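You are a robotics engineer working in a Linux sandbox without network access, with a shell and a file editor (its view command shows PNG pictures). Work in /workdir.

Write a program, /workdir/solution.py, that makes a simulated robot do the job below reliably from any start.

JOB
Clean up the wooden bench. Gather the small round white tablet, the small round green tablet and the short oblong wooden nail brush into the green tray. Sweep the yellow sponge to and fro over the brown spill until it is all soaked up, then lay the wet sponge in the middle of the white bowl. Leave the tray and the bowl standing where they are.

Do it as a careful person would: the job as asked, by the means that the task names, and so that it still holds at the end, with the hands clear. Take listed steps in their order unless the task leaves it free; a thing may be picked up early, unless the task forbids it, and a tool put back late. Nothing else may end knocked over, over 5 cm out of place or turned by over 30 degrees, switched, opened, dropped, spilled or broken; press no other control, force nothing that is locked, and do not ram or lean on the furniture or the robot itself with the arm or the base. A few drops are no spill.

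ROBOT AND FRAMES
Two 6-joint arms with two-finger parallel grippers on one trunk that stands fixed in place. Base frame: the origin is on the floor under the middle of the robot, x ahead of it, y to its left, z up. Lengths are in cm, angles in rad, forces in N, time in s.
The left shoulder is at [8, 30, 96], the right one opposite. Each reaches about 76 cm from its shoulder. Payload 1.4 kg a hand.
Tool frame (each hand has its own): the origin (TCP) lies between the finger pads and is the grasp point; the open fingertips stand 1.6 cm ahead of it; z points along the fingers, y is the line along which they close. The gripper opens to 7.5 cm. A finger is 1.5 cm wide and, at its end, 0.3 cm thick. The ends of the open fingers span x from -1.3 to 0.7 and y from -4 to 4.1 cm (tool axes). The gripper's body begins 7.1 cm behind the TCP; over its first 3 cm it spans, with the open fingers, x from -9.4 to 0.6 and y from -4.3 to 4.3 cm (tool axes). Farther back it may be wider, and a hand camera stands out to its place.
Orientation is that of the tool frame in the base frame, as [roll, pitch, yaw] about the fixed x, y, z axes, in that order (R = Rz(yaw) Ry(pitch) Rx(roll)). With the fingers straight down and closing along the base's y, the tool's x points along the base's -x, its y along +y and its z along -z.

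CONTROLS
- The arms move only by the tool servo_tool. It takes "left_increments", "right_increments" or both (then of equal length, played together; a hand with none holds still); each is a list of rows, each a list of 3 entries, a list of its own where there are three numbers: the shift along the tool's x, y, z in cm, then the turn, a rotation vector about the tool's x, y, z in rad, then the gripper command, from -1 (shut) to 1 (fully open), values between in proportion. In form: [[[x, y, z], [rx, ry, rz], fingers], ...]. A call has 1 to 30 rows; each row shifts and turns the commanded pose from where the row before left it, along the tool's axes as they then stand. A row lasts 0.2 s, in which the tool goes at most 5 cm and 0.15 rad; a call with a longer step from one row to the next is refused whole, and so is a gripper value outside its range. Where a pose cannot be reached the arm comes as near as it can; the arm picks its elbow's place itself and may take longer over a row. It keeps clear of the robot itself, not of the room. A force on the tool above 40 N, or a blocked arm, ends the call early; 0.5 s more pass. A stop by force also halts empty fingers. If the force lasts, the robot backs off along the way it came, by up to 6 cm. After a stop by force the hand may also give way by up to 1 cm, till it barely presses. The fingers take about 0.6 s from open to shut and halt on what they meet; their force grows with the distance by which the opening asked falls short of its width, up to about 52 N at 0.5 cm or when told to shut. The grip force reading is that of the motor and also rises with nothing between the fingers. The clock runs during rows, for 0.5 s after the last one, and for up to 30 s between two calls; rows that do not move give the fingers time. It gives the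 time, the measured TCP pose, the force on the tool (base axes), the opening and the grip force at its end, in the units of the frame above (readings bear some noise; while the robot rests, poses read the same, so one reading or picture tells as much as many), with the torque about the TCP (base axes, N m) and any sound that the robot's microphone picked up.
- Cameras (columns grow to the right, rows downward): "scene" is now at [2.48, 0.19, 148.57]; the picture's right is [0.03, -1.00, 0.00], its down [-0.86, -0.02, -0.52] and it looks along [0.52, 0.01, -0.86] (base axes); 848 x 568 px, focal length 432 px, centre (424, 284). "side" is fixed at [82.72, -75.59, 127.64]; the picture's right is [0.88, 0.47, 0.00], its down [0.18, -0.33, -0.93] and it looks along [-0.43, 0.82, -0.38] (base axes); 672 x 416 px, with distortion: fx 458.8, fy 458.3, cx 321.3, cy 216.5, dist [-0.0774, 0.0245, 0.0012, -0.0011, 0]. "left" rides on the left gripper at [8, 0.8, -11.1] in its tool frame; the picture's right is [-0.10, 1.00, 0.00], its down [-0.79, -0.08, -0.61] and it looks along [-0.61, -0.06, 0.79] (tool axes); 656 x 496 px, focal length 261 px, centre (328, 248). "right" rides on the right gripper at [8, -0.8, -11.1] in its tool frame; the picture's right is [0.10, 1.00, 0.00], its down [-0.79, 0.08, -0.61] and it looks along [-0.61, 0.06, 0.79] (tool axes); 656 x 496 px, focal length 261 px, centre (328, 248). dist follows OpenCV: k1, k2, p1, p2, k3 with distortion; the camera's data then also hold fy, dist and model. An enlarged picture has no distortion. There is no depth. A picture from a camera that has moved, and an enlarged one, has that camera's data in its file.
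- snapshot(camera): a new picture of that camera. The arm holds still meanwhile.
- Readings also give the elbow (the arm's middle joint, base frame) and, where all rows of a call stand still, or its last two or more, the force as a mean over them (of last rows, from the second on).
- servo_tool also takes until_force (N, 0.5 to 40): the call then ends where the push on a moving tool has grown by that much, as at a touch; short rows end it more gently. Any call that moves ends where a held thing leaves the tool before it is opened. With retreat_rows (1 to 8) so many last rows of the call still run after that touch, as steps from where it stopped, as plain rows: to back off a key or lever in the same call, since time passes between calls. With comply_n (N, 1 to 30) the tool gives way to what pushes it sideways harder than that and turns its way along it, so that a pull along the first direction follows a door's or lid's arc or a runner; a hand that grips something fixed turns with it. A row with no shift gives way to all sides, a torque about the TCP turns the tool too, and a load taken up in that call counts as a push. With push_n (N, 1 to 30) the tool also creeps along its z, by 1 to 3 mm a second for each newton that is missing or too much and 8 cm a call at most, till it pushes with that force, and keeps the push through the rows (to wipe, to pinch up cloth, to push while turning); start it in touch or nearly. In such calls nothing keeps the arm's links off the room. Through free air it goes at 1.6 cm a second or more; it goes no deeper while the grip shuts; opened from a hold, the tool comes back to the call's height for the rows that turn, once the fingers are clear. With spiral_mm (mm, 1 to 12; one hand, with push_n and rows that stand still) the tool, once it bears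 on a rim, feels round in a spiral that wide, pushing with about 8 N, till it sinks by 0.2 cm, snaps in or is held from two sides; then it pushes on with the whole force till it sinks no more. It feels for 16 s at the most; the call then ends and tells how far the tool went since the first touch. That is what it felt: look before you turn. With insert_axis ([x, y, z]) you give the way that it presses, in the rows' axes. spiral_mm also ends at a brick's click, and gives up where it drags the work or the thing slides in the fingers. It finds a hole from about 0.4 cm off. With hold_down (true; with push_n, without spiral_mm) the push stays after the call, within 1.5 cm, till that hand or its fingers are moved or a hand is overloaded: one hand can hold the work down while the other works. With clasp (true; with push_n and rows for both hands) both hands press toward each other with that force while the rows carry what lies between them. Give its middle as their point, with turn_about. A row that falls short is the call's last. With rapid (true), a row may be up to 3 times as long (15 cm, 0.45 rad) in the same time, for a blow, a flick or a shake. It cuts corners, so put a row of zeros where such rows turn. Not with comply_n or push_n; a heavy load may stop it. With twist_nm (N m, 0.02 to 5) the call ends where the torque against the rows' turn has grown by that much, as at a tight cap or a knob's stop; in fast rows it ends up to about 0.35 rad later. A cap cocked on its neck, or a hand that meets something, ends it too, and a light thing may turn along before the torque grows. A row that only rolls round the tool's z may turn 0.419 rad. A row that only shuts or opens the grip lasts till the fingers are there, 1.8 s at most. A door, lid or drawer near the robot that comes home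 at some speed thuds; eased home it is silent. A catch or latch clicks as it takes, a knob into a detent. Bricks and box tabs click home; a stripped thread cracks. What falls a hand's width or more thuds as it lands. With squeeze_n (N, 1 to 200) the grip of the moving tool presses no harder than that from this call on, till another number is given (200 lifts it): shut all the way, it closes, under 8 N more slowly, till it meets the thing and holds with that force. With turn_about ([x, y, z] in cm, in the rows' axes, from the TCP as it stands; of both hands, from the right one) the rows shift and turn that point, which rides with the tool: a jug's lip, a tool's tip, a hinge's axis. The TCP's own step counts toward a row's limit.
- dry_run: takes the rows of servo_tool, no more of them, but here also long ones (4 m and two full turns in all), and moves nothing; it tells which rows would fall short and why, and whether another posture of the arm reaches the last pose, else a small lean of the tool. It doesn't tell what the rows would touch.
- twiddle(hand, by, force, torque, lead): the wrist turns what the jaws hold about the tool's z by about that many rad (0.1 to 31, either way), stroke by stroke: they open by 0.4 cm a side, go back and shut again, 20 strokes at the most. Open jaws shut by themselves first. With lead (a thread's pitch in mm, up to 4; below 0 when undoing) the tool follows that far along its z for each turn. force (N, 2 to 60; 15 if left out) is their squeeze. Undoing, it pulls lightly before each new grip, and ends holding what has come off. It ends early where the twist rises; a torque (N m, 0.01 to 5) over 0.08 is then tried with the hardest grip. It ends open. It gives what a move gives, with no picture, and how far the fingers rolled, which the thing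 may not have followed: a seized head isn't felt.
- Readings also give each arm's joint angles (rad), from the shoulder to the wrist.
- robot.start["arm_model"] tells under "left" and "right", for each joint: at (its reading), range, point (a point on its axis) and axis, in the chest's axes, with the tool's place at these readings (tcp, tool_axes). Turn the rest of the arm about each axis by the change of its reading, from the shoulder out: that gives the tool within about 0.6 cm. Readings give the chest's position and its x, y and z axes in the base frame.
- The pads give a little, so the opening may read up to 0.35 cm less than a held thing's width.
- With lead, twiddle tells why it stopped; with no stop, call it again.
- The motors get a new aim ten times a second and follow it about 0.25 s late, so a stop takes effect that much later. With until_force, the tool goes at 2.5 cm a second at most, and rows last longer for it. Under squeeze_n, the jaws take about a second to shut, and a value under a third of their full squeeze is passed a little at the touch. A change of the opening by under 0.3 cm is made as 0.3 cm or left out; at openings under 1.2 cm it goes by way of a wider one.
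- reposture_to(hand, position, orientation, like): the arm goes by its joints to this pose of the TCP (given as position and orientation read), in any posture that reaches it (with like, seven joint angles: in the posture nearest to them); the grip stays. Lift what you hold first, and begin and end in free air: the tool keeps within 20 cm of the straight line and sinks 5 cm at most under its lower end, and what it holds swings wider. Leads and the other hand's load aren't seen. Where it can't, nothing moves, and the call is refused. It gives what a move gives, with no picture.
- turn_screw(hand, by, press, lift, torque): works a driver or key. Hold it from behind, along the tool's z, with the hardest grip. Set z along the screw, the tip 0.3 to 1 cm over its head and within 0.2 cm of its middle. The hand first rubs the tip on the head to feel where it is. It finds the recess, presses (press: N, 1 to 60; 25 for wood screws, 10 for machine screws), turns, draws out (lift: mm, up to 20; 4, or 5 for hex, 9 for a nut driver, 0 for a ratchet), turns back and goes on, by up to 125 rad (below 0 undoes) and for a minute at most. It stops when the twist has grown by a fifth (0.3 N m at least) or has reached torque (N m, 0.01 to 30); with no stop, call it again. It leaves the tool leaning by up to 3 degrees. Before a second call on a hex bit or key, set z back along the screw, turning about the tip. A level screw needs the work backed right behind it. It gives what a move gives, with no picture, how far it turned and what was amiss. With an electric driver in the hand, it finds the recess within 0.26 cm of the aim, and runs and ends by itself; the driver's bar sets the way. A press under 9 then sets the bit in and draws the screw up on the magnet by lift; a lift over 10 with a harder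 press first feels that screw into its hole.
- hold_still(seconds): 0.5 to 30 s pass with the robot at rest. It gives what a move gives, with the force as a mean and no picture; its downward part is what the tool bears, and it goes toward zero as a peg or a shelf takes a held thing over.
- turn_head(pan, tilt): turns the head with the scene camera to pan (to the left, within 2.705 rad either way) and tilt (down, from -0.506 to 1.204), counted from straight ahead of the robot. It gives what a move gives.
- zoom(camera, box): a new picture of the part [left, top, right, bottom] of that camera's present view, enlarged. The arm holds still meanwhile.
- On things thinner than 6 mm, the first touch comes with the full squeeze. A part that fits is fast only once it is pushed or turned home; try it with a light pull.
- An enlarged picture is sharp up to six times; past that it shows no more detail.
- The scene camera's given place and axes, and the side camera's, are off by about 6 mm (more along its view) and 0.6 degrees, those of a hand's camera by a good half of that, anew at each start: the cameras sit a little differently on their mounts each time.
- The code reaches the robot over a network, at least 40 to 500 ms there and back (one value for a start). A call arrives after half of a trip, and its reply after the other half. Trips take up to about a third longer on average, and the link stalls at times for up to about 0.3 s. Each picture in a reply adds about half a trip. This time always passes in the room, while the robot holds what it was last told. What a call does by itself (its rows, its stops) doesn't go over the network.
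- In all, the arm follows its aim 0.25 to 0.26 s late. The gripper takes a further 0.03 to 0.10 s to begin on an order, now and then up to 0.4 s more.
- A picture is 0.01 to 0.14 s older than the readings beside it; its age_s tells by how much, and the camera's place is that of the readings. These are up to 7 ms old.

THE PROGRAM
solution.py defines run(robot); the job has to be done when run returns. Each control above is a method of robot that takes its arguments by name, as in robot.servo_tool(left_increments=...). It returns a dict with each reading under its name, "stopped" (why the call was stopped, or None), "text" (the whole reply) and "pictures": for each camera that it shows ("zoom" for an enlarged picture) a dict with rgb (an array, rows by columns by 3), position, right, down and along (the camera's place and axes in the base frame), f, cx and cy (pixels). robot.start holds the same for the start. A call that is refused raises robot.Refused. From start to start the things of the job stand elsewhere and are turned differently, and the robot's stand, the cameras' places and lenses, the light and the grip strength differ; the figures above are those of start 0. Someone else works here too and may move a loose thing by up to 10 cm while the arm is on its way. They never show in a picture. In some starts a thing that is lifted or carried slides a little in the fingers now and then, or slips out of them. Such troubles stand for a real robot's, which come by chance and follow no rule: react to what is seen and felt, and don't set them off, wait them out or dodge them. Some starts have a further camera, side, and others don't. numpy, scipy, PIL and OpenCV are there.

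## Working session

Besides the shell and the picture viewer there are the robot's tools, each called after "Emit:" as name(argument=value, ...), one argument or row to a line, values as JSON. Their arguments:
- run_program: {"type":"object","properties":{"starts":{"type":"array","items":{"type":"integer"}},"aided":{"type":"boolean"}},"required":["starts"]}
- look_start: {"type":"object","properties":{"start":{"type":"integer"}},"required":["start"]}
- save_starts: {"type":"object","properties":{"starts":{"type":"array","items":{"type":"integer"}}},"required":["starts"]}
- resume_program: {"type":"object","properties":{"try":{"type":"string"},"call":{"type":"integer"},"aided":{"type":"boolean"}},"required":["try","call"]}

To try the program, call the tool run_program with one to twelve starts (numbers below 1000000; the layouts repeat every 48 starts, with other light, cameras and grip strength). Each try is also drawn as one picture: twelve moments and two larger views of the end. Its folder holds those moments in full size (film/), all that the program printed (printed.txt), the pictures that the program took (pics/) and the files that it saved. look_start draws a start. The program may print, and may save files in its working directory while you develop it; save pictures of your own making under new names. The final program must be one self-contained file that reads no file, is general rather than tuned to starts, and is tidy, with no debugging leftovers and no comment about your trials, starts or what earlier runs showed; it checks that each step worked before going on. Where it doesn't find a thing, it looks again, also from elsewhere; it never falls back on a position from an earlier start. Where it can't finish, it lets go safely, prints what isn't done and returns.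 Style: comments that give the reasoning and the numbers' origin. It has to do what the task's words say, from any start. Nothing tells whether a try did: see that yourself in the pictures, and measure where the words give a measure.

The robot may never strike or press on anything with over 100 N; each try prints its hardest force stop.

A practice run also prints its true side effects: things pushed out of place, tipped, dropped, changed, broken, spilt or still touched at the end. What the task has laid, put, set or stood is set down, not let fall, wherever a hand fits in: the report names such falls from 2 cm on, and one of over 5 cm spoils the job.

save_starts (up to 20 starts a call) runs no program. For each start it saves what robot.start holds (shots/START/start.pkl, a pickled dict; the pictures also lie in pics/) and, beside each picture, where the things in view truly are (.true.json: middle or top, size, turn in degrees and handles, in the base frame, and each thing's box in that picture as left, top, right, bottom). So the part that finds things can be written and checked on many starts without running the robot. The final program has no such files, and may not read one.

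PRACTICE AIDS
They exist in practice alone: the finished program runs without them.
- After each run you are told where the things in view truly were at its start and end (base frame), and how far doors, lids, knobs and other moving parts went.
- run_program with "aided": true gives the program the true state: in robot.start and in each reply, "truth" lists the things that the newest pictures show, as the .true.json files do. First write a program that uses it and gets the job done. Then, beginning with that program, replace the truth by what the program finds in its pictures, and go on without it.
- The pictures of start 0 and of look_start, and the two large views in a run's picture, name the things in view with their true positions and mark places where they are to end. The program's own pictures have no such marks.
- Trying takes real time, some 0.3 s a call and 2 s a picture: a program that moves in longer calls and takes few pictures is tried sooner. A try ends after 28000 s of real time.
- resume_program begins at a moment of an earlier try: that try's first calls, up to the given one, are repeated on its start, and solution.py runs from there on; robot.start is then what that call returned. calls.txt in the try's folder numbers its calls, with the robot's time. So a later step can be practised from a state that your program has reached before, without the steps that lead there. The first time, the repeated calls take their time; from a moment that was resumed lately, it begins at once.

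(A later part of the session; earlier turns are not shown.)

```bash
cd /workdir && sed -i 's#runs/0\[12\]\*/log.txt#" + (sys.argv[2] if len(sys.argv)>2 else "runs/0[12]*") + "/log.txt#' dev/grips.py && python dev/grips.py spong "runs/024*" | head -9; awk '/^pick left nail/{f=1} f' runs/024_start202/log.txt | cut -c1-170 | head -48; ls runs/024_start202/pics | grep png | tr '\n' ' '
```

```text
8 run seen_z | before closing - seen | moved in closing | lean w w_after
024_start27    87.78 | -0.06  0.02  1.39 | -0.06 -0.05 -0.07 |   7 3.69 3.51
024_start58    87.74 | -0.08 -0.01  1.28 |  0.05 -0.04 -0.29 |  24 3.96 3.96
024_start144   86.91 | -0.01 -0.01  1.16 |  0.08  0.02  0.19 |  25 4.00 3.84
024_start31    86.65 | -0.07  0.03  1.28 |  0.04  0.00  0.20 |  10 4.03 3.74
024_start52    86.67 |  0.08  0.03  1.48 | -0.14 -0.17  0.01 |  30 4.05 3.82
024_start61    86.61 |  0.15 -0.02  1.75 | -0.10  0.06 -0.50 |  17 4.19 4.03
024_start65    87.12 | -0.09 -0.04  1.18 |  0.02  0.00  0.00 |  22 4.21 3.95
024_start202   87.42 |  0.05 -0.10  1.24 |  0.06 -0.01 -0.51 |  24 4.51 4.23
pick left nail [41.3   8.99 86.  ] yaw 85 m 0.75 plan[41.3   8.99 87.9 ] [264.76   0.     0.  ] cost 0.11
    set_grip 6.00 -> None at [17.96 52.1  97.02] lag [-0.04  0.1   0.02] ang [60. -0.  0.] w 4.26 t 114
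    rise 95.02 -> None at [17.96 52.1  97.02] lag [-0.04  0.1   0.02] ang [60. -0.  0.] w 4.26 t 114
    travel [41.3   8.99 95.  ] axes[-95.  -0.   0.] 95.00 -> None at [41.34  9.09 95.1 ] lag [0.03 0.11 0.1 ] ang [-95.   0.   0.] w 5.96 t 122
  find nail brush hand -> nail [41.13  7.48 86.58] yaw 84 m 0.75
  find sponge hand -> spong[ 61.73 -28.87  85.74] yaw 102 m 0.63
    settle [41.13  7.48 92.18] axes[-96.  -0.   0.] -> None at [41.2   7.46 92.25] lag [0.27 0.19 0.52] ang [-96.   1.   0.] w 5.96 t 125
  find nail brush hand -> nail [40.95  7.36 86.55] yaw 84 m 0.73
    settle [40.95  7.36 92.15] axes[-96.  -0.   0.] -> None at [40.97  7.44 92.38] lag [0.15 0.17 0.23] ang [-96.   0.   0.] w 5.96 t 126
    settle [40.95  7.36 88.45] axes[-96.  -0.   0.] -> None at [40.9   7.37 88.36] lag [0.06 0.02 0.48] ang [-96.   1.   0.] w 5.96 t 129
    set_grip 0 -> None at [40.8   7.42 88.63] lag [-0.03  0.06  0.18] ang [-96.   0.   0.] w 3.59 t 133
OFFSET [-0.24 -1.14 -0.  ] local [-1.5   3.    2.31]
lay_in tray[52.1  37.12 86.  ] yaw 71 m 0.83 plan[48.77 36.71 88.31] [15.    0.   -0.09] cost 0.38
carry plan[46.3  35.57 86.  ] [15.    0.   -0.09] cost 0.38
TEXT heard: thud
PRINT Starting over, as the left arm stopped short (stopped in row 5 (left hand): the held thing left the tool; the commanded pose is now the measured one).
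let_go
    set_grip 0 -> None at [41.41  7.14 96.74] lag [ 0.05 -0.01  0.02] ang [-96.   2.   3.] w 0.02 t 136
    set_grip 7.50 -> None at [41.35  7.24 96.71] lag [-0.01  0.09 -0.01] ang [-96.   1.   2.] w 7.50 t 138
    rise 95.00 -> None at [41.35  7.24 96.71] lag [-0.01  0.09 -0.01] ang [-96.   1.   2.] w 7.50 t 138
    rise 95.00 -> None at [ 18.03 -52.18  96.74] lag [ 0.03 -0.18 -0.26] ang [-60.  -0.  -1.] w 7.50 t 138
    rise 95.19 -> None at [41.35  7.24 96.71] lag [-0.01  0.09 -0.01] ang [-96.   1.   2.] w 7.50 t 138
    travel [18. 52. 97.] axes[60. -0.  0.] 95.00 -> None at [18.3  52.13 97.04] lag [0.3  0.13 0.04] ang [59. -1.  0.] w 7.50 t 143
  find nail brush head -> None
  find nail brush head -> None
  find nail brush head -> None
  find nail brush head -> None
  find nail brush head -> None
  find nail brush head -> None
    rise 100.04 -> None at [ 18.    51.93 100.58] lag [ 0.   -0.07 -0.26] ang [60. -0.  0.] w 7.50 t 156
    travel [ 42.  50. 103.] axes[-10.  15.   0.] 100.00 -> None at [ 42.54  50.38 103.12] lag [0.54 0.38 0.11] ang [-10.  17.   2.] w 7.50 t 158
  find nail brush hand -> None
    rise 100.17 -> None at [ 42.54  50.38 103.12] lag [0.54 0.38 0.11] ang [-10.  17.   2.] w 7.50 t 158
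    travel [ 46.  30. 103.] axes[ 0. 15.  0.] 100.00 -> None at [ 46.04  30.15 102.57] lag [ 0.04  0.15 -0.43] ang [-0. 14. -0.] w 7.50 t 161
  find nail brush hand -> None
    rise 100.03 -> None at [ 46.04  30.15 102.57] lag [ 0.04  0.15 -0.43] ang [-0. 14. -0.] w 7.50 t 161
    travel [ 42.   4. 103.] axes[10. 15. -0.] 100.00 -> None at [ 42.94   3.54 103.33] lag [ 0.94 -0.46  0.32] ang [12. 20. -6.] w 7.50 t 165
  find nail brush hand -> None
    rise 100.42 -> None at [ 42.94   3.54 103.33] lag [ 0.94 -0.46  0.32] ang [12. 20. -6.] w 7.50 t 165
    travel [ 40.   4. 103.] axes[-50.  15.   0.] 100.00 -> None at [ 40.5    3.87 102.48] lag [ 0.5  -0.13 -0.52] ang [-50.  16.   1.] w 7.50 t 168
  find nail brush hand -> None
    rise 95.05 -> None at [ 40.5    3.87 102.48] lag [ 0.5  -0.13 -0.52] ang [-50.  16.   1.] w 7.50 t 168
    travel [18. 52. 97.] axes[60. -0.  0.] 95.00 -> None at [18.14 51.78 96.85] lag [ 0.14 -0.22 -0.15] ang [59. -0.  0.] w 7.50 t 174
    rise 100.05 -> None at [ 17.93 -52.22 100.75] lag [-0.07 -0.22 -0.1 ] ang [-60.   0.  -0.] w 7.50 t 175
    travel [ 42. -50. 103.] axes[10. 15. -0.] 100.00 -> None at [ 42.8  -51.21 103.28] lag [ 0.8  -1.21  0.28] ang [10. 17. -3.] w 7.50 t 178
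  find nail brush hand -> None
    rise 100.20 -> None at [ 42.8  -51.21 103.28] lag [ 0.8  -1.21  0.28] ang [10. 17. -3.] w 7.50 t 178
    travel [ 46. -30. 103.] axes[ 0. 15.  0.] 100.00 -> None at [ 45.86 -30.12 102.23] lag [-0.14 -0.12 -0.77] ang [ 0. 14.  0.] w 7.50 t 180
000_left.png 000_right.png 000_scene.png 000_side.png 007_scene.png 010_left.png 013_left.png 019_left.png 026_left.png 032_left.png 054_scene.png 057_left.png 060_left.png 066_left.png 078_left.png 085_left.png 098_scene.png 101_left.png 104_left.png 119_scene.png 120_zoom.png 121_zoom.png 122_zoom.png 124_scene.png 126_scene.png 129_left.png 131_left.png 134_left.png 136_left.png 141_right.png 143_right.png 148_scene.png 149_zoom.png 150_zoom.png 151_zoom.png 153_scene.png 155_scene.png 158_left.png 160_left.png 163_left.png 165_left.png 170_right.png 172_right.png 174_right.png 176_right.png 181_scene.png 182_zoom.png 183_zoom.png 184_zoom.png 186_scene.png 188_scene.png 191_left.png 193_left.png 195_left.png 198_left.png 202_right.png 204_right.png 207_right.png 209_right.png 212_zoom.png 215_right.png 221_right.png 248_zoom.png 252_right.png 266_scene.png 267_zoom.png 
```

View /workdir/runs/024_start202/film.png

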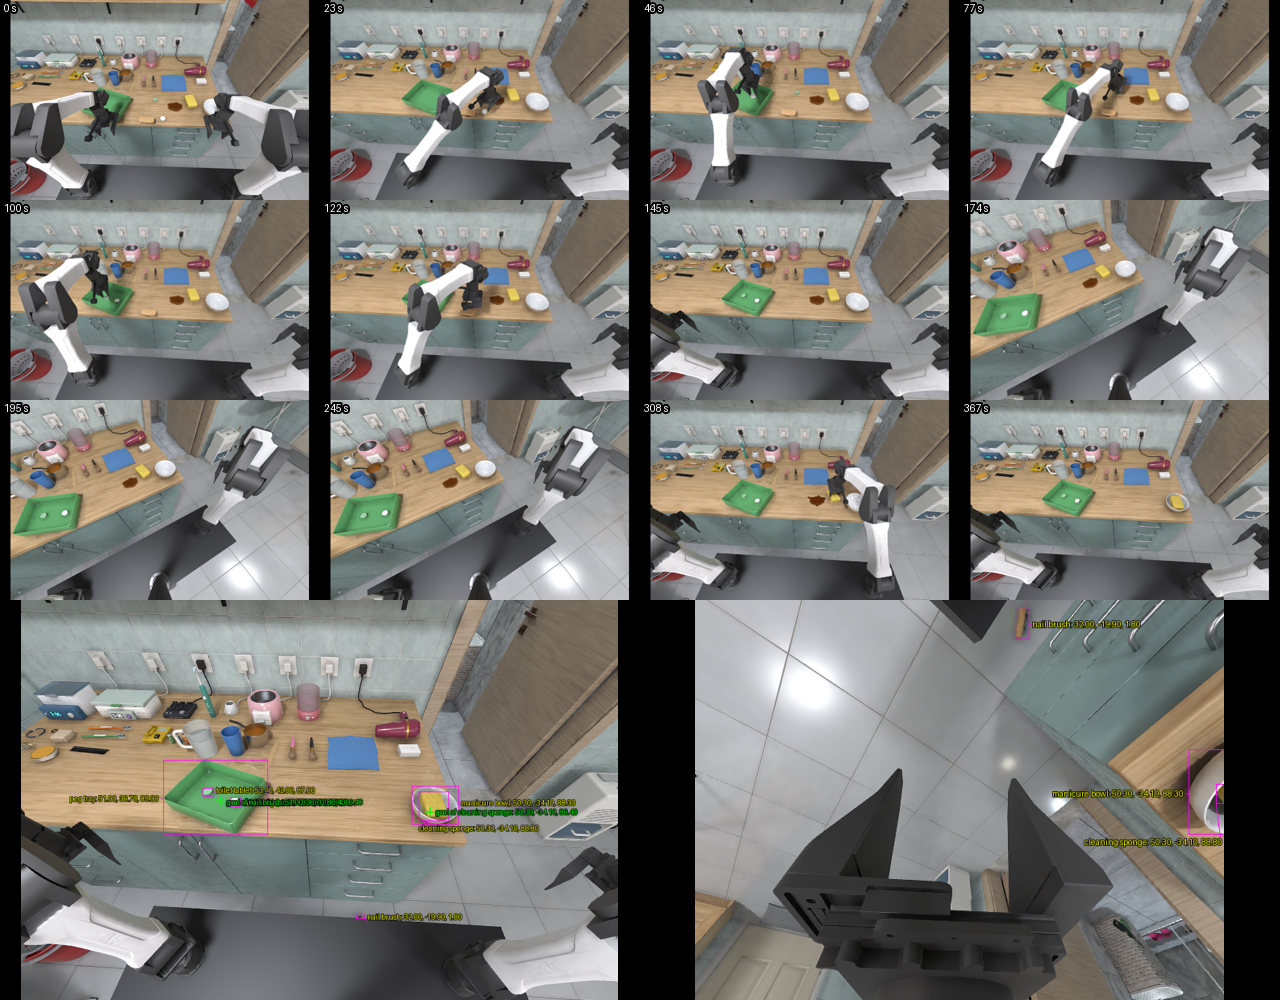

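```bash
cd /workdir && wc -l src/*.py && cat src/a_head.py src/c_arm.py
```

```text
  131 src/a_head.py
  307 src/b_vision.py
  274 src/c_arm.py
  162 src/d_plan.py
  419 src/e_job.py
 1293 total
"""Clean up the bench: tablets and nail brush into the tray, wipe the spill, sponge into the bowl.

The head camera finds the things to about a centimetre. The arms' readings are
off by millimetres and several degrees, so each grasp is aimed with the hand's
own camera, close up and relative to the fingertips. Heights are settled by
touch. Lengths are in cm, in the base frame unless said otherwise.
"""
from contextlib import suppress
from dataclasses import dataclass, replace

import cv2
import numpy as np
from scipy import ndimage
from scipy.spatial.transform import Rotation

BENCH_Z = 86.0                  # height of the bench top
FULL_OPENING = 7.5              # of the gripper
PINCH = np.array([0.0, 0.0, 1.0])   # tool frame: between the pads, 0.6 short of the fingertips
UP = np.array([0.0, 0.0, 1.0])

WHITE, GREEN, BRUSH = "white tablet", "green tablet", "nail brush"
SPONGE, SPILL, TRAY, BOWL = "sponge", "spill", "tray", "bowl"
LITTER = (WHITE, GREEN, BRUSH)
THINGS = (TRAY, BOWL, *LITTER, SPONGE)
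OVERTURNED = "overturned brush"     # only a second look of the brush: on its side or back after a fall


class Trouble(Exception):
    """A step did not work out; the caller clears the hand, looks again and retries."""


def turn_z(degrees):
    """Rotation matrices about the vertical."""
    return Rotation.from_rotvec(np.multiply.outer(np.radians(degrees), UP)).as_matrix()


def grid(*axes):
    """All combinations of the given values, one per row."""
    return np.stack(np.meshgrid(*axes, indexing="ij"), -1).reshape(-1, len(axes))


def apart(a, b):
    """Distance between places, seen from above."""
    return np.linalg.norm((a - b)[..., :2], axis=-1)


def ramp(x, zero, one):
    """0 at `zero`, 1 at `one`, linear between and clipped beyond."""
    return np.clip((x - zero) / (one - zero), 0.0, 1.0)


# ---------------------------------------------------------------- the things

RING = turn_z(np.arange(5, 360, 10))[:, :2, 0]      # directions all round, anticlockwise


@dataclass(frozen=True)
class Shape:
    """A body whose plan is a rounded rectangle."""
    size: tuple         # length, width, height
    corner: float       # corner radius in plan
    layers: tuple       # (height, inset) up the part that has the thing's colour

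    @property
    def round(self):
        return self.size[0] == self.size[1]

    @property
    def hull(self):
        core = np.sign(RING) * (np.array(self.size[:2]) / 2 - self.corner)
        return np.vstack([np.c_[core + RING * (self.corner - inset), np.full(len(RING), height)]
                          for height, inset in self.layers])


# The things' measures. White blooms by half a millimetre in the pictures, the brush's wooden
# back starts above its bristles, and of the bowl only the rim is white from outside.
SHAPES = {
    TRAY: Shape((26.0, 20.0, 6.0), 1.5, ((0.0, 0.8), (0.7, 0.2), (6.0, 0.1))),
    BOWL: Shape((14.0, 14.0, 4.6), 7.0, ((4.0, 0.1), (4.6, 0.0))),
    WHITE: Shape((3.0, 3.0, 1.2), 1.5, ((0.0, 0.05), (0.1, -0.05), (1.1, -0.05), (1.2, 0.05))),
    GREEN: Shape((3.0, 3.0, 1.2), 1.5, ((0.0, 0.1), (0.1, 0.0), (1.1, 0.0), (1.2, 0.1))),
    BRUSH: Shape((9.5, 3.6, 3.4), 1.1, ((1.5, 0.3), (1.9, 0.0), (2.9, 0.0), (3.4, 0.4))),
    OVERTURNED: Shape((9.3, 3.3, 3.4), 1.1, ((0.0, 0.3), (0.4, 0.0), (2.6, 0.0), (3.4, 0.4))),
    SPONGE: Shape((9.5, 6.0, 3.4), 0.6, ((0.0, 0.4), (0.4, 0.0), (3.0, 0.0), (3.4, 0.4))),
}
# How high a thing lies in each container; the sponge's corners rest on the bowl's slope.
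FLOOR = {TRAY: 0.4, BOWL: 1.1}


@dataclass(frozen=True)
class Thing:
    kind: str
    foot: np.ndarray    # middle of its underside
    yaw: float = 0.0    # of its long side, degrees
    match: float = 1.0  # how well its outline agreed with the picture, 0 to 1
    bristles: tuple = ()    # of an overturned brush: the level direction toward which they show

    @property
    def shape(self):
        return SHAPES[self.kind]

    def hull(self):
        return self.foot + self.shape.hull @ turn_z(self.yaw).T

    def local(self, points):
        return (points - self.foot) @ turn_z(self.yaw)

    def beyond(self, points):
        """How far points lie outside the thing's plan (negative inside)."""
        size, corner = self.shape.size, self.shape.corner
        q = np.abs(self.local(points)[..., :2]) - (np.array(size[:2]) / 2 - corner)
        return np.linalg.norm(np.maximum(q, 0), axis=-1) + np.minimum(q.max(-1), 0) - corner

    def distance(self, points):
        """From points to the thing; of the tray only the walls count."""
        aside = self.beyond(points)
        if self.kind == TRAY:
            aside = np.abs(aside + FLOOR[TRAY] / 2) - FLOOR[TRAY] / 2      # walls as thick as the floor
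        above = points[..., 2] - self.foot[2] - self.shape.size[2]
        return (np.hypot(np.maximum(aside, 0), np.maximum(above, 0))
                + np.minimum(np.maximum(aside, above), 0))

    def turned_from(self, other):
        """The least turn, in degrees, that takes another sighting of it into this one."""
        return 0.0 if self.shape.round else (self.yaw - other.yaw + 90) % 180 - 90

    def covers(self, other):
        """Whether the other thing's middle lies within this one's rim."""
        return bool(self.beyond(other.foot) < -0.5)


# ------------------------------------------------------------------ the arms

CLEAR_Z = BENCH_Z + 9.0         # pinch height at which an empty hand clears the 6 cm tray


def attitude(heading, lean, cant=0.0):
    """Tool axes from angles in degrees.

    At (0, 0, 0) the fingers point down, close along y, and the camera is on the
    robot's side. `heading` turns that about the vertical, `lean` swings the
    fingertips away from the camera's side, `cant` tilts the line of closing.
    """
    angles = np.stack(np.broadcast_arrays(heading, np.negative(lean), cant), -1)
    return Rotation.from_euler("ZYX", angles, degrees=True).as_matrix() @ np.diag([-1.0, 1.0, -1.0])


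def angles_of(axes):
    """The heading, lean and cant of tool axes."""
    return Rotation.from_matrix(axes @ np.diag([-1.0, 1.0, -1.0])).as_euler("ZYX", degrees=True) * [1, -1, 1]


class Kinematics:
    """Closed-form model of one arm, for the pinch point, built from the robot's own arm model.

    The arm is a base yaw, three parallel pitch joints, and a swing and a roll
    whose axes meet in a wrist point that lies in the arm's plane.
    """

    def __init__(self, model, chest):
        real = [i for i, axis in enumerate(model["axis"]) if np.linalg.norm(axis) > 0.5]
        self.at = np.array(model["at"])[real]
        self.limits = np.array(model["range"])[real]
        self.points = p = np.array(model["point"])[real] + chest
        axes = np.array(model["axis"])[real]
        self.axes = axes / np.linalg.norm(axes, axis=1, keepdims=True)
        self.tool = Rotation.from_matrix(np.array(model["tool_axes"]).T).as_matrix()
        self.pinch = np.array(model["tcp"]) + chest + self.tool @ PINCH
        wrist = p[5] + self.axes[5] * ((p[4] - p[5]) @ self.axes[5])
        self.wrist = self.tool.T @ (wrist - self.pinch)
        self.base = p[0, :2]
        self.shoulder = np.linalg.norm(p[1, :2] - self.base)
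        self.links = [np.linalg.norm(v) for v in (p[2] - p[1], p[3] - p[2], wrist - p[3])]
        # Each joint's sense and zero follow from nudging it in the forward model.
        rest = self._geometric(self.pinch, self.tool)[0]
        nudged = self._geometric(*self.forward(self.at + 0.05 * np.eye(6)))[0]
        self.sense = np.sign(np.diag(nudged) - rest)
        self.zero = self.at - self.sense * rest

    def forward(self, joints):
        """Poses for rows of joint angles."""
        turn, shift = np.eye(3), np.zeros(3)
        for point, axis, angle in zip(self.points, self.axes, (joints - self.at).T):
            step = Rotation.from_rotvec(np.outer(angle, axis)).as_matrix()
            shift = shift + (turn @ (point - step @ point)[..., None])[..., 0]
            turn = turn @ step
        return turn @ self.pinch + shift, turn @ self.tool

    def _geometric(self, point, axes):
        upper, fore, hand = self.links
        wrist = point + axes @ self.wrist
        dx, dy = wrist[..., 0] - self.base[0], wrist[..., 1] - self.base[1]
        yaw = np.arctan2(dy, dx)
        c, s = np.cos(yaw), np.sin(yaw)
        x, z = axes[..., 0], axes[..., 2]
        pitch = np.arctan2(c * z[..., 0] + s * z[..., 1], -z[..., 2])
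        swing = np.arcsin(np.clip(c * z[..., 1] - s * z[..., 0], -1, 1))
        unrolled = np.stack([-c * np.cos(pitch), -s * np.cos(pitch), -np.sin(pitch)], -1)
        roll = np.arctan2((np.cross(unrolled, x) * z).sum(-1), (unrolled * x).sum(-1))
        out = np.hypot(dx, dy) - self.shoulder - hand * np.sin(pitch)
        up = wrist[..., 2] - self.points[1, 2] + hand * np.cos(pitch)
        span = np.hypot(out, up)
        bend = np.arccos(np.clip((span**2 - upper**2 - fore**2) / (2 * upper * fore), -1, 1))
        rise = np.arctan2(up, out) + np.arctan2(fore * np.sin(bend), upper + fore * np.cos(bend))
        angles = [yaw, rise, bend, pitch - rise + bend - np.pi / 2, swing, roll]
        return np.stack(angles, -1), upper + fore - span

    def inverse(self, point, axes):
        return self.zero + self.sense * self._geometric(point, axes)[0]

    def margin(self, point, axes):
        """Reach to spare in cm; a joint's room counts 15 cm a radian, the hand's length."""
        angles, slack = self._geometric(point, axes)
        joints = self.zero + self.sense * angles
        room = np.minimum(joints - self.limits[:, 0], self.limits[:, 1] - joints).min(-1)
        return np.minimum(slack, 15 * room)

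    def bearing(self, point):
        """Direction from the arm's base to points, degrees."""
        return np.degrees(np.arctan2(point[..., 1] - self.base[1], point[..., 0] - self.base[0]))

    def eased(self, point, axes):
        """The axes, leaned outward as little as it takes to reach the point.

        The reach shrinks with height, and leaning the hand makes up for it.
        """
        across = turn_z(self.bearing(point + axes @ self.wrist)) @ [0.0, -1.0, 0.0]
        extra = np.radians(np.arange(0, 40, 0.5))
        options = Rotation.from_rotvec(np.outer(extra, across)).as_matrix() @ axes
        return options[np.argmax(np.minimum(self.margin(point, options), 0.35) - 0.01 * extra)]


def hand_spheres(opening):
    """The hand as spheres (x, y, z, radius) about the pinch point, from the gripper's measures."""
    spheres = [(8.7, 0, -12, 1.7), (4.5, 0, -12, 1.0),              # camera and its stalk
               (-4.4, 0, -9, 4.5), (-4.4, 0, -14, 3.3), (-8.3, 0, -18, 4.0)]    # body and wrist
    for side in (-1, 1):
        spheres += [(x, side * (opening / 2 + y), z, radius) for x, y, z, radius in (
            (-0.1, 0.1, 1.0, 0.5), (-0.8, 0.3, -1.3, 1.0), (-0.6, 0.6, -3.8, 1.2),
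            (-3.3, 0.6, -3.8, 1.4), (-0.8, 1.0, -6.5, 1.5), (-7.0, 1.0, -6.5, 2.2))]
    spheres = np.array(spheres, float)
    return spheres[:, :3] - PINCH, spheres[:, 3]


def crowding(points, axes, opening, obstacles):
    """By how much the hand, at these poses, lacks the room it should have (0: it has it).

    A part needs 0.7 cm plus a tenth of its distance from the fingertips, since
    the hand's true attitude is off by up to 6 degrees.
    """
    centres, radii = hand_spheres(opening)
    lever = np.linalg.norm(centres[:, [0, 2]], axis=1)
    placed = points[:, None] + centres @ axes.transpose(0, 2, 1)
    rooms = [np.where(lever > 6, placed[..., 2] - BENCH_Z, np.inf)]     # the fingers may touch down
    rooms += [thing.distance(placed) for thing in obstacles]
    return sum(np.maximum(0.7 + 0.1 * lever + radii - room, 0).max(1) for room in rooms)


class Arm:
    """One arm. It keeps the commanded pose (`aim`) apart from the measured one.

    Joint friction lets the hand trail its aim by a centimetre or more, against
    the last direction of travel, and a centimetre of aim beyond a contact
    presses with only about 5 N.
    """

    def __init__(self, robot, side):
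        self.robot, self.side = robot, side
        self.outward = 1 if side == "left" else -1
        self.model = Kinematics(robot.start["arm_model"][side], np.array(robot.start["chest position"]))
        self._read(robot.start)
        self.aim, self.aim_axes = self.point, self.axes
        self.astray = False     # whether the robot's own commanded pose may differ from the aim
        self.grip = 1.0
        self.camera = HandCamera(robot.start["pictures"][side], self.point, self.axes, self.opening)

    def _read(self, reply):
        self.axes = Rotation.from_euler("xyz", reply[self.side + "_orientation"]).as_matrix()
        self.point = np.array(reply[self.side + "_position"]) + self.axes @ PINCH
        self.opening, self.joints = reply[self.side + "_gripper_width"], reply[self.side + "_joint angles"]

    @property
    def lag(self):
        return self.point - self.aim

    def look(self, empty=True):
        picture = self.robot.snapshot(camera=self.side)["pictures"][self.side]
        return self.camera.view(picture, self.opening, empty)

    def _play(self, points, axes, **options):
        """Send one row per pose. A call that ends early or falls short leaves the aim where the hand is."""
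        for first in range(0, len(points), 30):
            rows, aim, aim_axes = [], self.aim, self.aim_axes
            for point, turned in zip(points[first:first + 30], axes[first:first + 30]):
                shift = (point - turned @ PINCH) - (aim - aim_axes @ PINCH)
                turn = Rotation.from_matrix(aim_axes.T @ turned).as_rotvec()
                rows.append([(aim_axes.T @ shift).tolist(), turn.tolist(), self.grip])
                aim, aim_axes = point, turned
            reply = self.robot.servo_tool(**{self.side + "_increments": rows}, **options)
            self._read(reply)
            if reply["stopped"] or "out of reach" in reply["text"]:
                self.aim, self.aim_axes, self.astray = self.point, self.axes, True
                raise Trouble(f"the {self.side} arm stopped short ({reply['stopped'] or 'out of reach'})")
            self.aim, self.aim_axes = aim, aim_axes
            if np.linalg.norm(self.lag) > 5:
                raise Trouble(f"something holds the {self.side} arm back")

    def follow(self, points, axes, step=3.0):
        """Move along a finely sampled path at up to `step` cm a row, starting and ending gently."""
        points, axes = np.vstack([self.aim, points]), np.concatenate([[self.aim_axes], axes])
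        turns = Rotation.from_matrix(axes[:-1].transpose(0, 2, 1) @ axes[1:]).as_rotvec()
        shifts = np.diff(points, axis=0)
        # A row may turn 0.15 rad; 0.13 leaves room for rounding.
        effort = np.maximum(np.linalg.norm(shifts, axis=1) / step, np.linalg.norm(turns, axis=1) / 0.13)
        along = np.r_[0, np.cumsum(effort + 1e-9)]
        count = int(np.ceil(along[-1])) + 1
        pace = np.r_[0.5, np.ones(count - 2), 0.5]
        at = np.interp(np.cumsum(pace) / pace.sum() * along[-1], along, np.arange(len(along)))
        index = np.minimum(at.astype(int), len(shifts) - 1)
        part = (at - index)[:, None]
        self._play(points[index] + part * shifts[index],
                   axes[index] @ Rotation.from_rotvec(part * turns[index]).as_matrix())

    def slide(self, point, axes=None, step=2.5):
        """Move the aim in a straight line, leaning only as far as the reach demands."""
        axes = self.aim_axes if axes is None else axes
        part = np.linspace(0, 1, 9)[1:, None]
        points = self.aim + part * (point - self.aim)
        turn = Rotation.from_matrix(self.aim_axes.T @ axes).as_rotvec()
        turned = self.aim_axes @ Rotation.from_rotvec(part * turn).as_matrix()
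        self.follow(points, np.array([self.model.eased(*pose) for pose in zip(points, turned)]), step)

    def settle(self, point, axes=None, within=0.2, step=2.0):
        """Bring the measured pinch point to a place, by aiming off against the lag.

        Coming from above it stops a little high rather than low, as a reversal
        would first have to cross the joints' dead band.
        """
        self.slide(np.r_[point[:2] - 0.5 * self.lag[:2], point[2]], axes, step)
        for _ in range(4):
            miss = point - self.point
            if self.lag[2] > 1.8:       # friction alone holds the hand up by 1.2 cm at most
                raise Trouble(f"something is under the {self.side} hand")
            if np.linalg.norm(miss[:2]) < within and abs(miss[2]) < 2 * within:
                return
            if abs(miss[2]) < within:
                miss[2] = 0
            self.slide(self.aim + miss, axes, step)

    def rise(self, height, axes=None):
        """Go straight up until the hand really is that high."""
        for _ in range(2):
            if self.point[2] < height - 0.3:
                ahead = max(-self.lag[2], 0.8)      # going up, the hand trails at least this much
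                self.slide(np.r_[self.aim[:2], height + ahead], axes)

    def travel(self, point, axes, floor):
        """Swing to a pose by the joints, which is always in reach, with the hand above `floor`."""
        # Of a canted hand the lower finger and the body hang below the pinch point, by up to 4.3 cm.
        self.rise(floor + 4.3 * abs(self.axes[2, 1]))
        point = np.r_[point[:2], max(point[2], floor + 4.3 * abs(axes[2, 1]))]
        start = self.model.inverse(self.aim, self.aim_axes)
        end = self.model.inverse(point, self.model.eased(point, axes))
        part = np.linspace(0, 1, 41)[:, None]
        centres, radii = hand_spheres(self.opening)
        for hump in np.arange(0, 0.4, 0.02):        # raise the shoulder mid-way where the path sags
            joints = start + part * (end - start)
            joints[:, 1] += self.model.sense[1] * hump * np.sin(np.pi * part[:, 0])
            points, turned = self.model.forward(joints)
            lowest = (points[:, 2:] + turned[:, 2] @ centres.T - radii).min(1)
            if lowest.min() > min(floor, lowest[0], lowest[-1]) - 0.2:
                break
        self.follow(points[1:], turned[1:], step=3.5)

    def touch_down(self, height, axes=None, deeper=1.6):
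        """Lower until something holds the hand up, expected with the pinch point at `height`.

        The force reading is mostly joint friction, so contact is told by the
        hand falling further behind its aim than it did in free air.
        """
        free = max(self.lag[2], 0.0)
        for target in np.arange(height - 0.6, height - deeper - 0.7, -0.5):
            self.slide(np.r_[self.aim[:2], target - free], axes, step=0.8)
            pressed = self.lag[2] - free
            if pressed > 0.55:
                self.slide(self.aim + (pressed - 0.1) * UP, axes)     # rest on it, don't press
                return True
        return False

    def set_grip(self, opening, rows=4, **options):
        self.grip = float(np.clip(2 * opening / FULL_OPENING - 1, -1, 1))
        self._play([self.aim] * rows, [self.aim_axes] * rows, **options)

    def park(self):
        """Beside the robot, clear of the bench and out of the head camera's view of it."""
        place = np.array([18.0, 52.0 * self.outward, CLEAR_Z + 2])
        if apart(self.aim, place) > 1:
            self.travel(place, attitude(60 * self.outward, 0), CLEAR_Z)
        if self.astray:     # rows are increments, so only an absolute move brings the two together again
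            self.astray = False
            self._read(self.robot.reposture_to(
                hand=self.side, position=(self.aim - self.aim_axes @ PINCH).tolist(),
                orientation=Rotation.from_matrix(self.aim_axes).as_euler("xyz").tolist(), like=self.joints))
```

```bash
cd /workdir && cat src/d_plan.py
```

```text
# ------------------------------------------------------------------ planning

@dataclass(frozen=True)
class Hold:
    """How a kind of thing is gripped."""
    height: float       # of the pinch point over the thing's foot
    opening: float      # of the fingers on the way down: the thing's width and room to aim
    squeeze: float      # N
    widths: tuple       # openings that mean a good grip; the pads give, the sponge squashes


TABLET_HOLD = Hold(0.8, 5.4, 20, (2.3, 3.5))
HOLDS = {
    WHITE: TABLET_HOLD,
    GREEN: TABLET_HOLD,
    BRUSH: Hold(1.9, 6.0, 25, (2.6, 4.4)),
    # Below the sponge's middle, or the pads ride up over its edge; the tips still clear the bench.
    SPONGE: Hold(1.5, FULL_OPENING, 12, (2.4, 6.3)),
}


@dataclass(frozen=True)
class Plan:
    """A pose for the pinch point."""
    point: np.ndarray
    angles: np.ndarray      # heading, lean, cant
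    cost: float             # ranks the options; 1 is as bad as gripping with a lean of 30 degrees

    @property
    def axes(self):
        return attitude(*self.angles)


def sight_room(arm, points, axes, thing, obstacles):
    """By how much, up to 2 cm, the line from the hand's camera to a thing clears the obstacles."""
    camera = points + axes @ arm.camera.offset
    line = np.linspace(camera, thing.foot + thing.shape.size[2] / 2 * UP, 14)
    return np.min([np.full(line.shape[:-1], 2.0)] + [other.distance(line) for other in obstacles], (0, 1))


def vantage(arm, plan, thing, obstacles):
    """The nearest place over a planned grasp from which the hand's camera sees the whole thing."""
    back = -turn_z(plan.angles[0])[:, 0]
    places = np.array([np.r_[plan.point[:2], CLEAR_Z] + behind * back + [0, aside * arm.outward, 0]
                       for aside in (0, -4, 4, -8, 8, -12) for behind in (0, 4)])
    # A leaning hand looks past what lies under it: the picture ends 43 degrees above its middle.
    top_edge = plan.axes @ arm.camera.turn.T @ [0, np.cos(np.radians(43)), np.sin(np.radians(43))]
    in_picture = (thing.hull() @ top_edge).min() - (places + plan.axes @ arm.camera.offset) @ top_edge
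    return places[np.argmax(np.minimum(sight_room(arm, places, plan.axes, thing, obstacles), in_picture + 1))]


def best_pose(arm, points, angles, cost, opening, obstacles, watched=None):
    """The cheapest of the candidate poses once reach, room and view are counted, or None."""
    axes = attitude(*angles.T)
    # The aim lies up to a centimetre under the hand and the approach comes from above.
    margin = np.minimum(arm.model.margin(points - UP, axes), arm.model.margin(points + UP, axes))
    fits = np.flatnonzero(margin > 0.45)
    if not len(fits):
        return None
    points, angles, axes = points[fits], angles[fits], axes[fits]
    lack = crowding(points, axes, opening, obstacles)
    roll = arm.model.inverse(points, axes)[:, 5]
    cost = cost[fits] + 4 * lack + 0.6 * np.maximum(1.5 - margin[fits], 0) + 0.1 * roll**2
    if watched:
        cost += 1.5 * (2 - sight_room(arm, points, axes, watched, obstacles).clip(0))
    best = np.argmin(cost)
    return Plan(points[best], angles[best], cost[best])


def plan_grasp(arm, thing, obstacles, failed, least_lean=None):
    """Choose the attitude for gripping a thing across its width, as upright as the reach allows.

    Attitudes that have `failed` cost extra, so that a retry comes in another way.
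    """
    hold = HOLDS[thing.kind]
    headings = np.arange(-180, 180, 5) if thing.shape.round else [thing.yaw, thing.yaw + 180]
    angles = grid(headings, np.arange(-35, 53, 2.5), np.arange(-15, 16, 2.5))
    cost = (angles[:, 1] / 30) ** 2 + (angles[:, 2] / 7) ** 2
    if least_lean is not None:
        cost += (np.maximum(least_lean - angles[:, 1], 0) / 4) ** 2
    for plan in filter(None, failed):
        cost += 0.5 * ramp(np.linalg.norm((angles - plan.angles + 180) % 360 - 180, axis=1), 20, 0)
    points = np.tile(thing.foot + hold.height * UP, (len(angles), 1))
    return best_pose(arm, points, angles, cost, hold.opening, obstacles, thing)


def plan_put(arm, kind, grasp, spots, spot_cost, obstacles):
    """Choose one of the spots (places for the thing's foot) and an attitude for setting it down.

    The lean of the grasp is kept where there is room, so the thing lands flat.
    """
    shape, hold = SHAPES[kind], HOLDS[kind]
    options = grid(np.arange(len(spots)), np.arange(-180, 180, 15), np.arange(-20, 46, 5))
    spot = options[:, 0].astype(int)
    angles = np.c_[options[:, 1:], np.full(len(options), grasp.angles[2])]
    # Off its level, the thing's lower end touches first and the rest drops that far.
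    drop = shape.size[0] / 2 * np.abs(np.sin(np.radians(angles[:, 1] - grasp.angles[1])))
    cost = spot_cost[spot] + 2 * drop**2 + (angles[:, 1] / 40) ** 2
    # The thing itself, as discs along its length, wants 2 cm of free floor around it.
    half = (shape.size[0] - shape.size[1]) / 2 * turn_z(angles[:, 0])[..., 0]
    discs = spots[spot] + np.multiply.outer([-1, 0, 1], half)
    for thing in obstacles:
        gap = thing.distance(discs).min(0) - shape.size[1] / 2
        cost = cost + 3 * np.maximum(2.0 - gap, 0)
    points = spots[spot] + (hold.height + drop)[:, None] * UP
    return best_pose(arm, points, angles, cost, shape.size[1] + 1.5, obstacles)


def plan_roll(arm, brush, grasp, spots, obstacles):
    """Choose one of the spots and an attitude that tips the held brush over an edge, bristles downward.

    Its weight is in the wooden back, so it balances at about 60 degrees; at 70 the
    gripper's body is still a centimetre off the bench.
    """
    tipped = Rotation.from_rotvec(np.radians(70) * np.cross(UP, brush.bristles)).as_matrix() @ grasp.axes
    options = grid(np.arange(len(spots)), np.arange(-180, 180, 10))
    axes = turn_z(options[:, 1]) @ tipped
    points, ahead = spots[options[:, 0]] + 2.4 * UP, axes[..., 2] * [1, 1, 0]       # half the diagonal up
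    # The low-lying wrist, and the way that the hand backs out, need room too.
    behind = crowding(points - 8 * ahead, axes, HOLDS[BRUSH].opening, obstacles)
    # It has to be taken again, so near the arm is best, and clear of things even if it rolls 4 cm on.
    cost = (apart(points, np.r_[arm.model.base, 0]) / 25) ** 2 + 4 * behind
    cost += sum(np.maximum(7 - thing.beyond(points + 4 * ahead), 0) for thing in obstacles)
    return best_pose(arm, points, angles_of(axes), cost, HOLDS[BRUSH].opening, obstacles)


def tray_spots(tray, kind, eye):
    """Places on the tray's floor, and what each costs.

    The tablets go toward its ends and the brush to the middle, where possible
    not behind the near wall as seen from the `eye`, so that they can be checked.
    """
    local = grid(np.arange(-7.5, 8, 1.5), np.arange(-4.5, 5, 1.5), [FLOOR[TRAY]])
    along = np.abs(local[:, 0]) - (0 if kind == BRUSH else 6.5)
    spots = tray.foot + local @ turn_z(tray.yaw).T
    at_rim = spots + (eye - spots) * (tray.shape.size[2] - 1) / (eye[2] - BENCH_Z)
    return spots, (along**2 + local[:, 1] ** 2) / 30 + 0.5 * np.maximum(tray.beyond(at_rim) + 2.5, 0)


def wipe_strokes(wet, yaw):
    """Places for the sponge's middle that take it to and fro over these points, in lanes.

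    It sweeps across its width, the way the fingers hold it best. Lanes and strokes
    overshoot the wet points by about 3 cm: the errors of camera and arm, and the lag.
    """
    turn = turn_z(yaw)
    low, high = (wet @ turn).min(0), (wet @ turn).max(0)
    middle = (low + high) / 2
    aside = max((high - low)[0] / 2 + 3 - SHAPES[SPONGE].size[0] / 2, 1.0)
    ends = [min(low[1] - 0.5, middle[1] - 3), max(high[1] + 1.0, middle[1] + 3)]
    return np.array([[middle[0] + lane * aside, end, BENCH_Z]
                     for lane in (0, 1, -1, 0) for end in 2 * ends + ends[:1]]) @ turn.T


def wiping_lean(arm, wet, yaw):
    """The least lean with which the arm reaches all its strokes, with a centimetre to spare."""
    strokes = wipe_strokes(wet, yaw) + HOLDS[SPONGE].height * UP
    leans = np.arange(0, 46, 2.5)
    enough = (lean for lean in leans if arm.model.margin(strokes, attitude(yaw, lean)).min() > 1)
    return next(enough, leans[-1])
```

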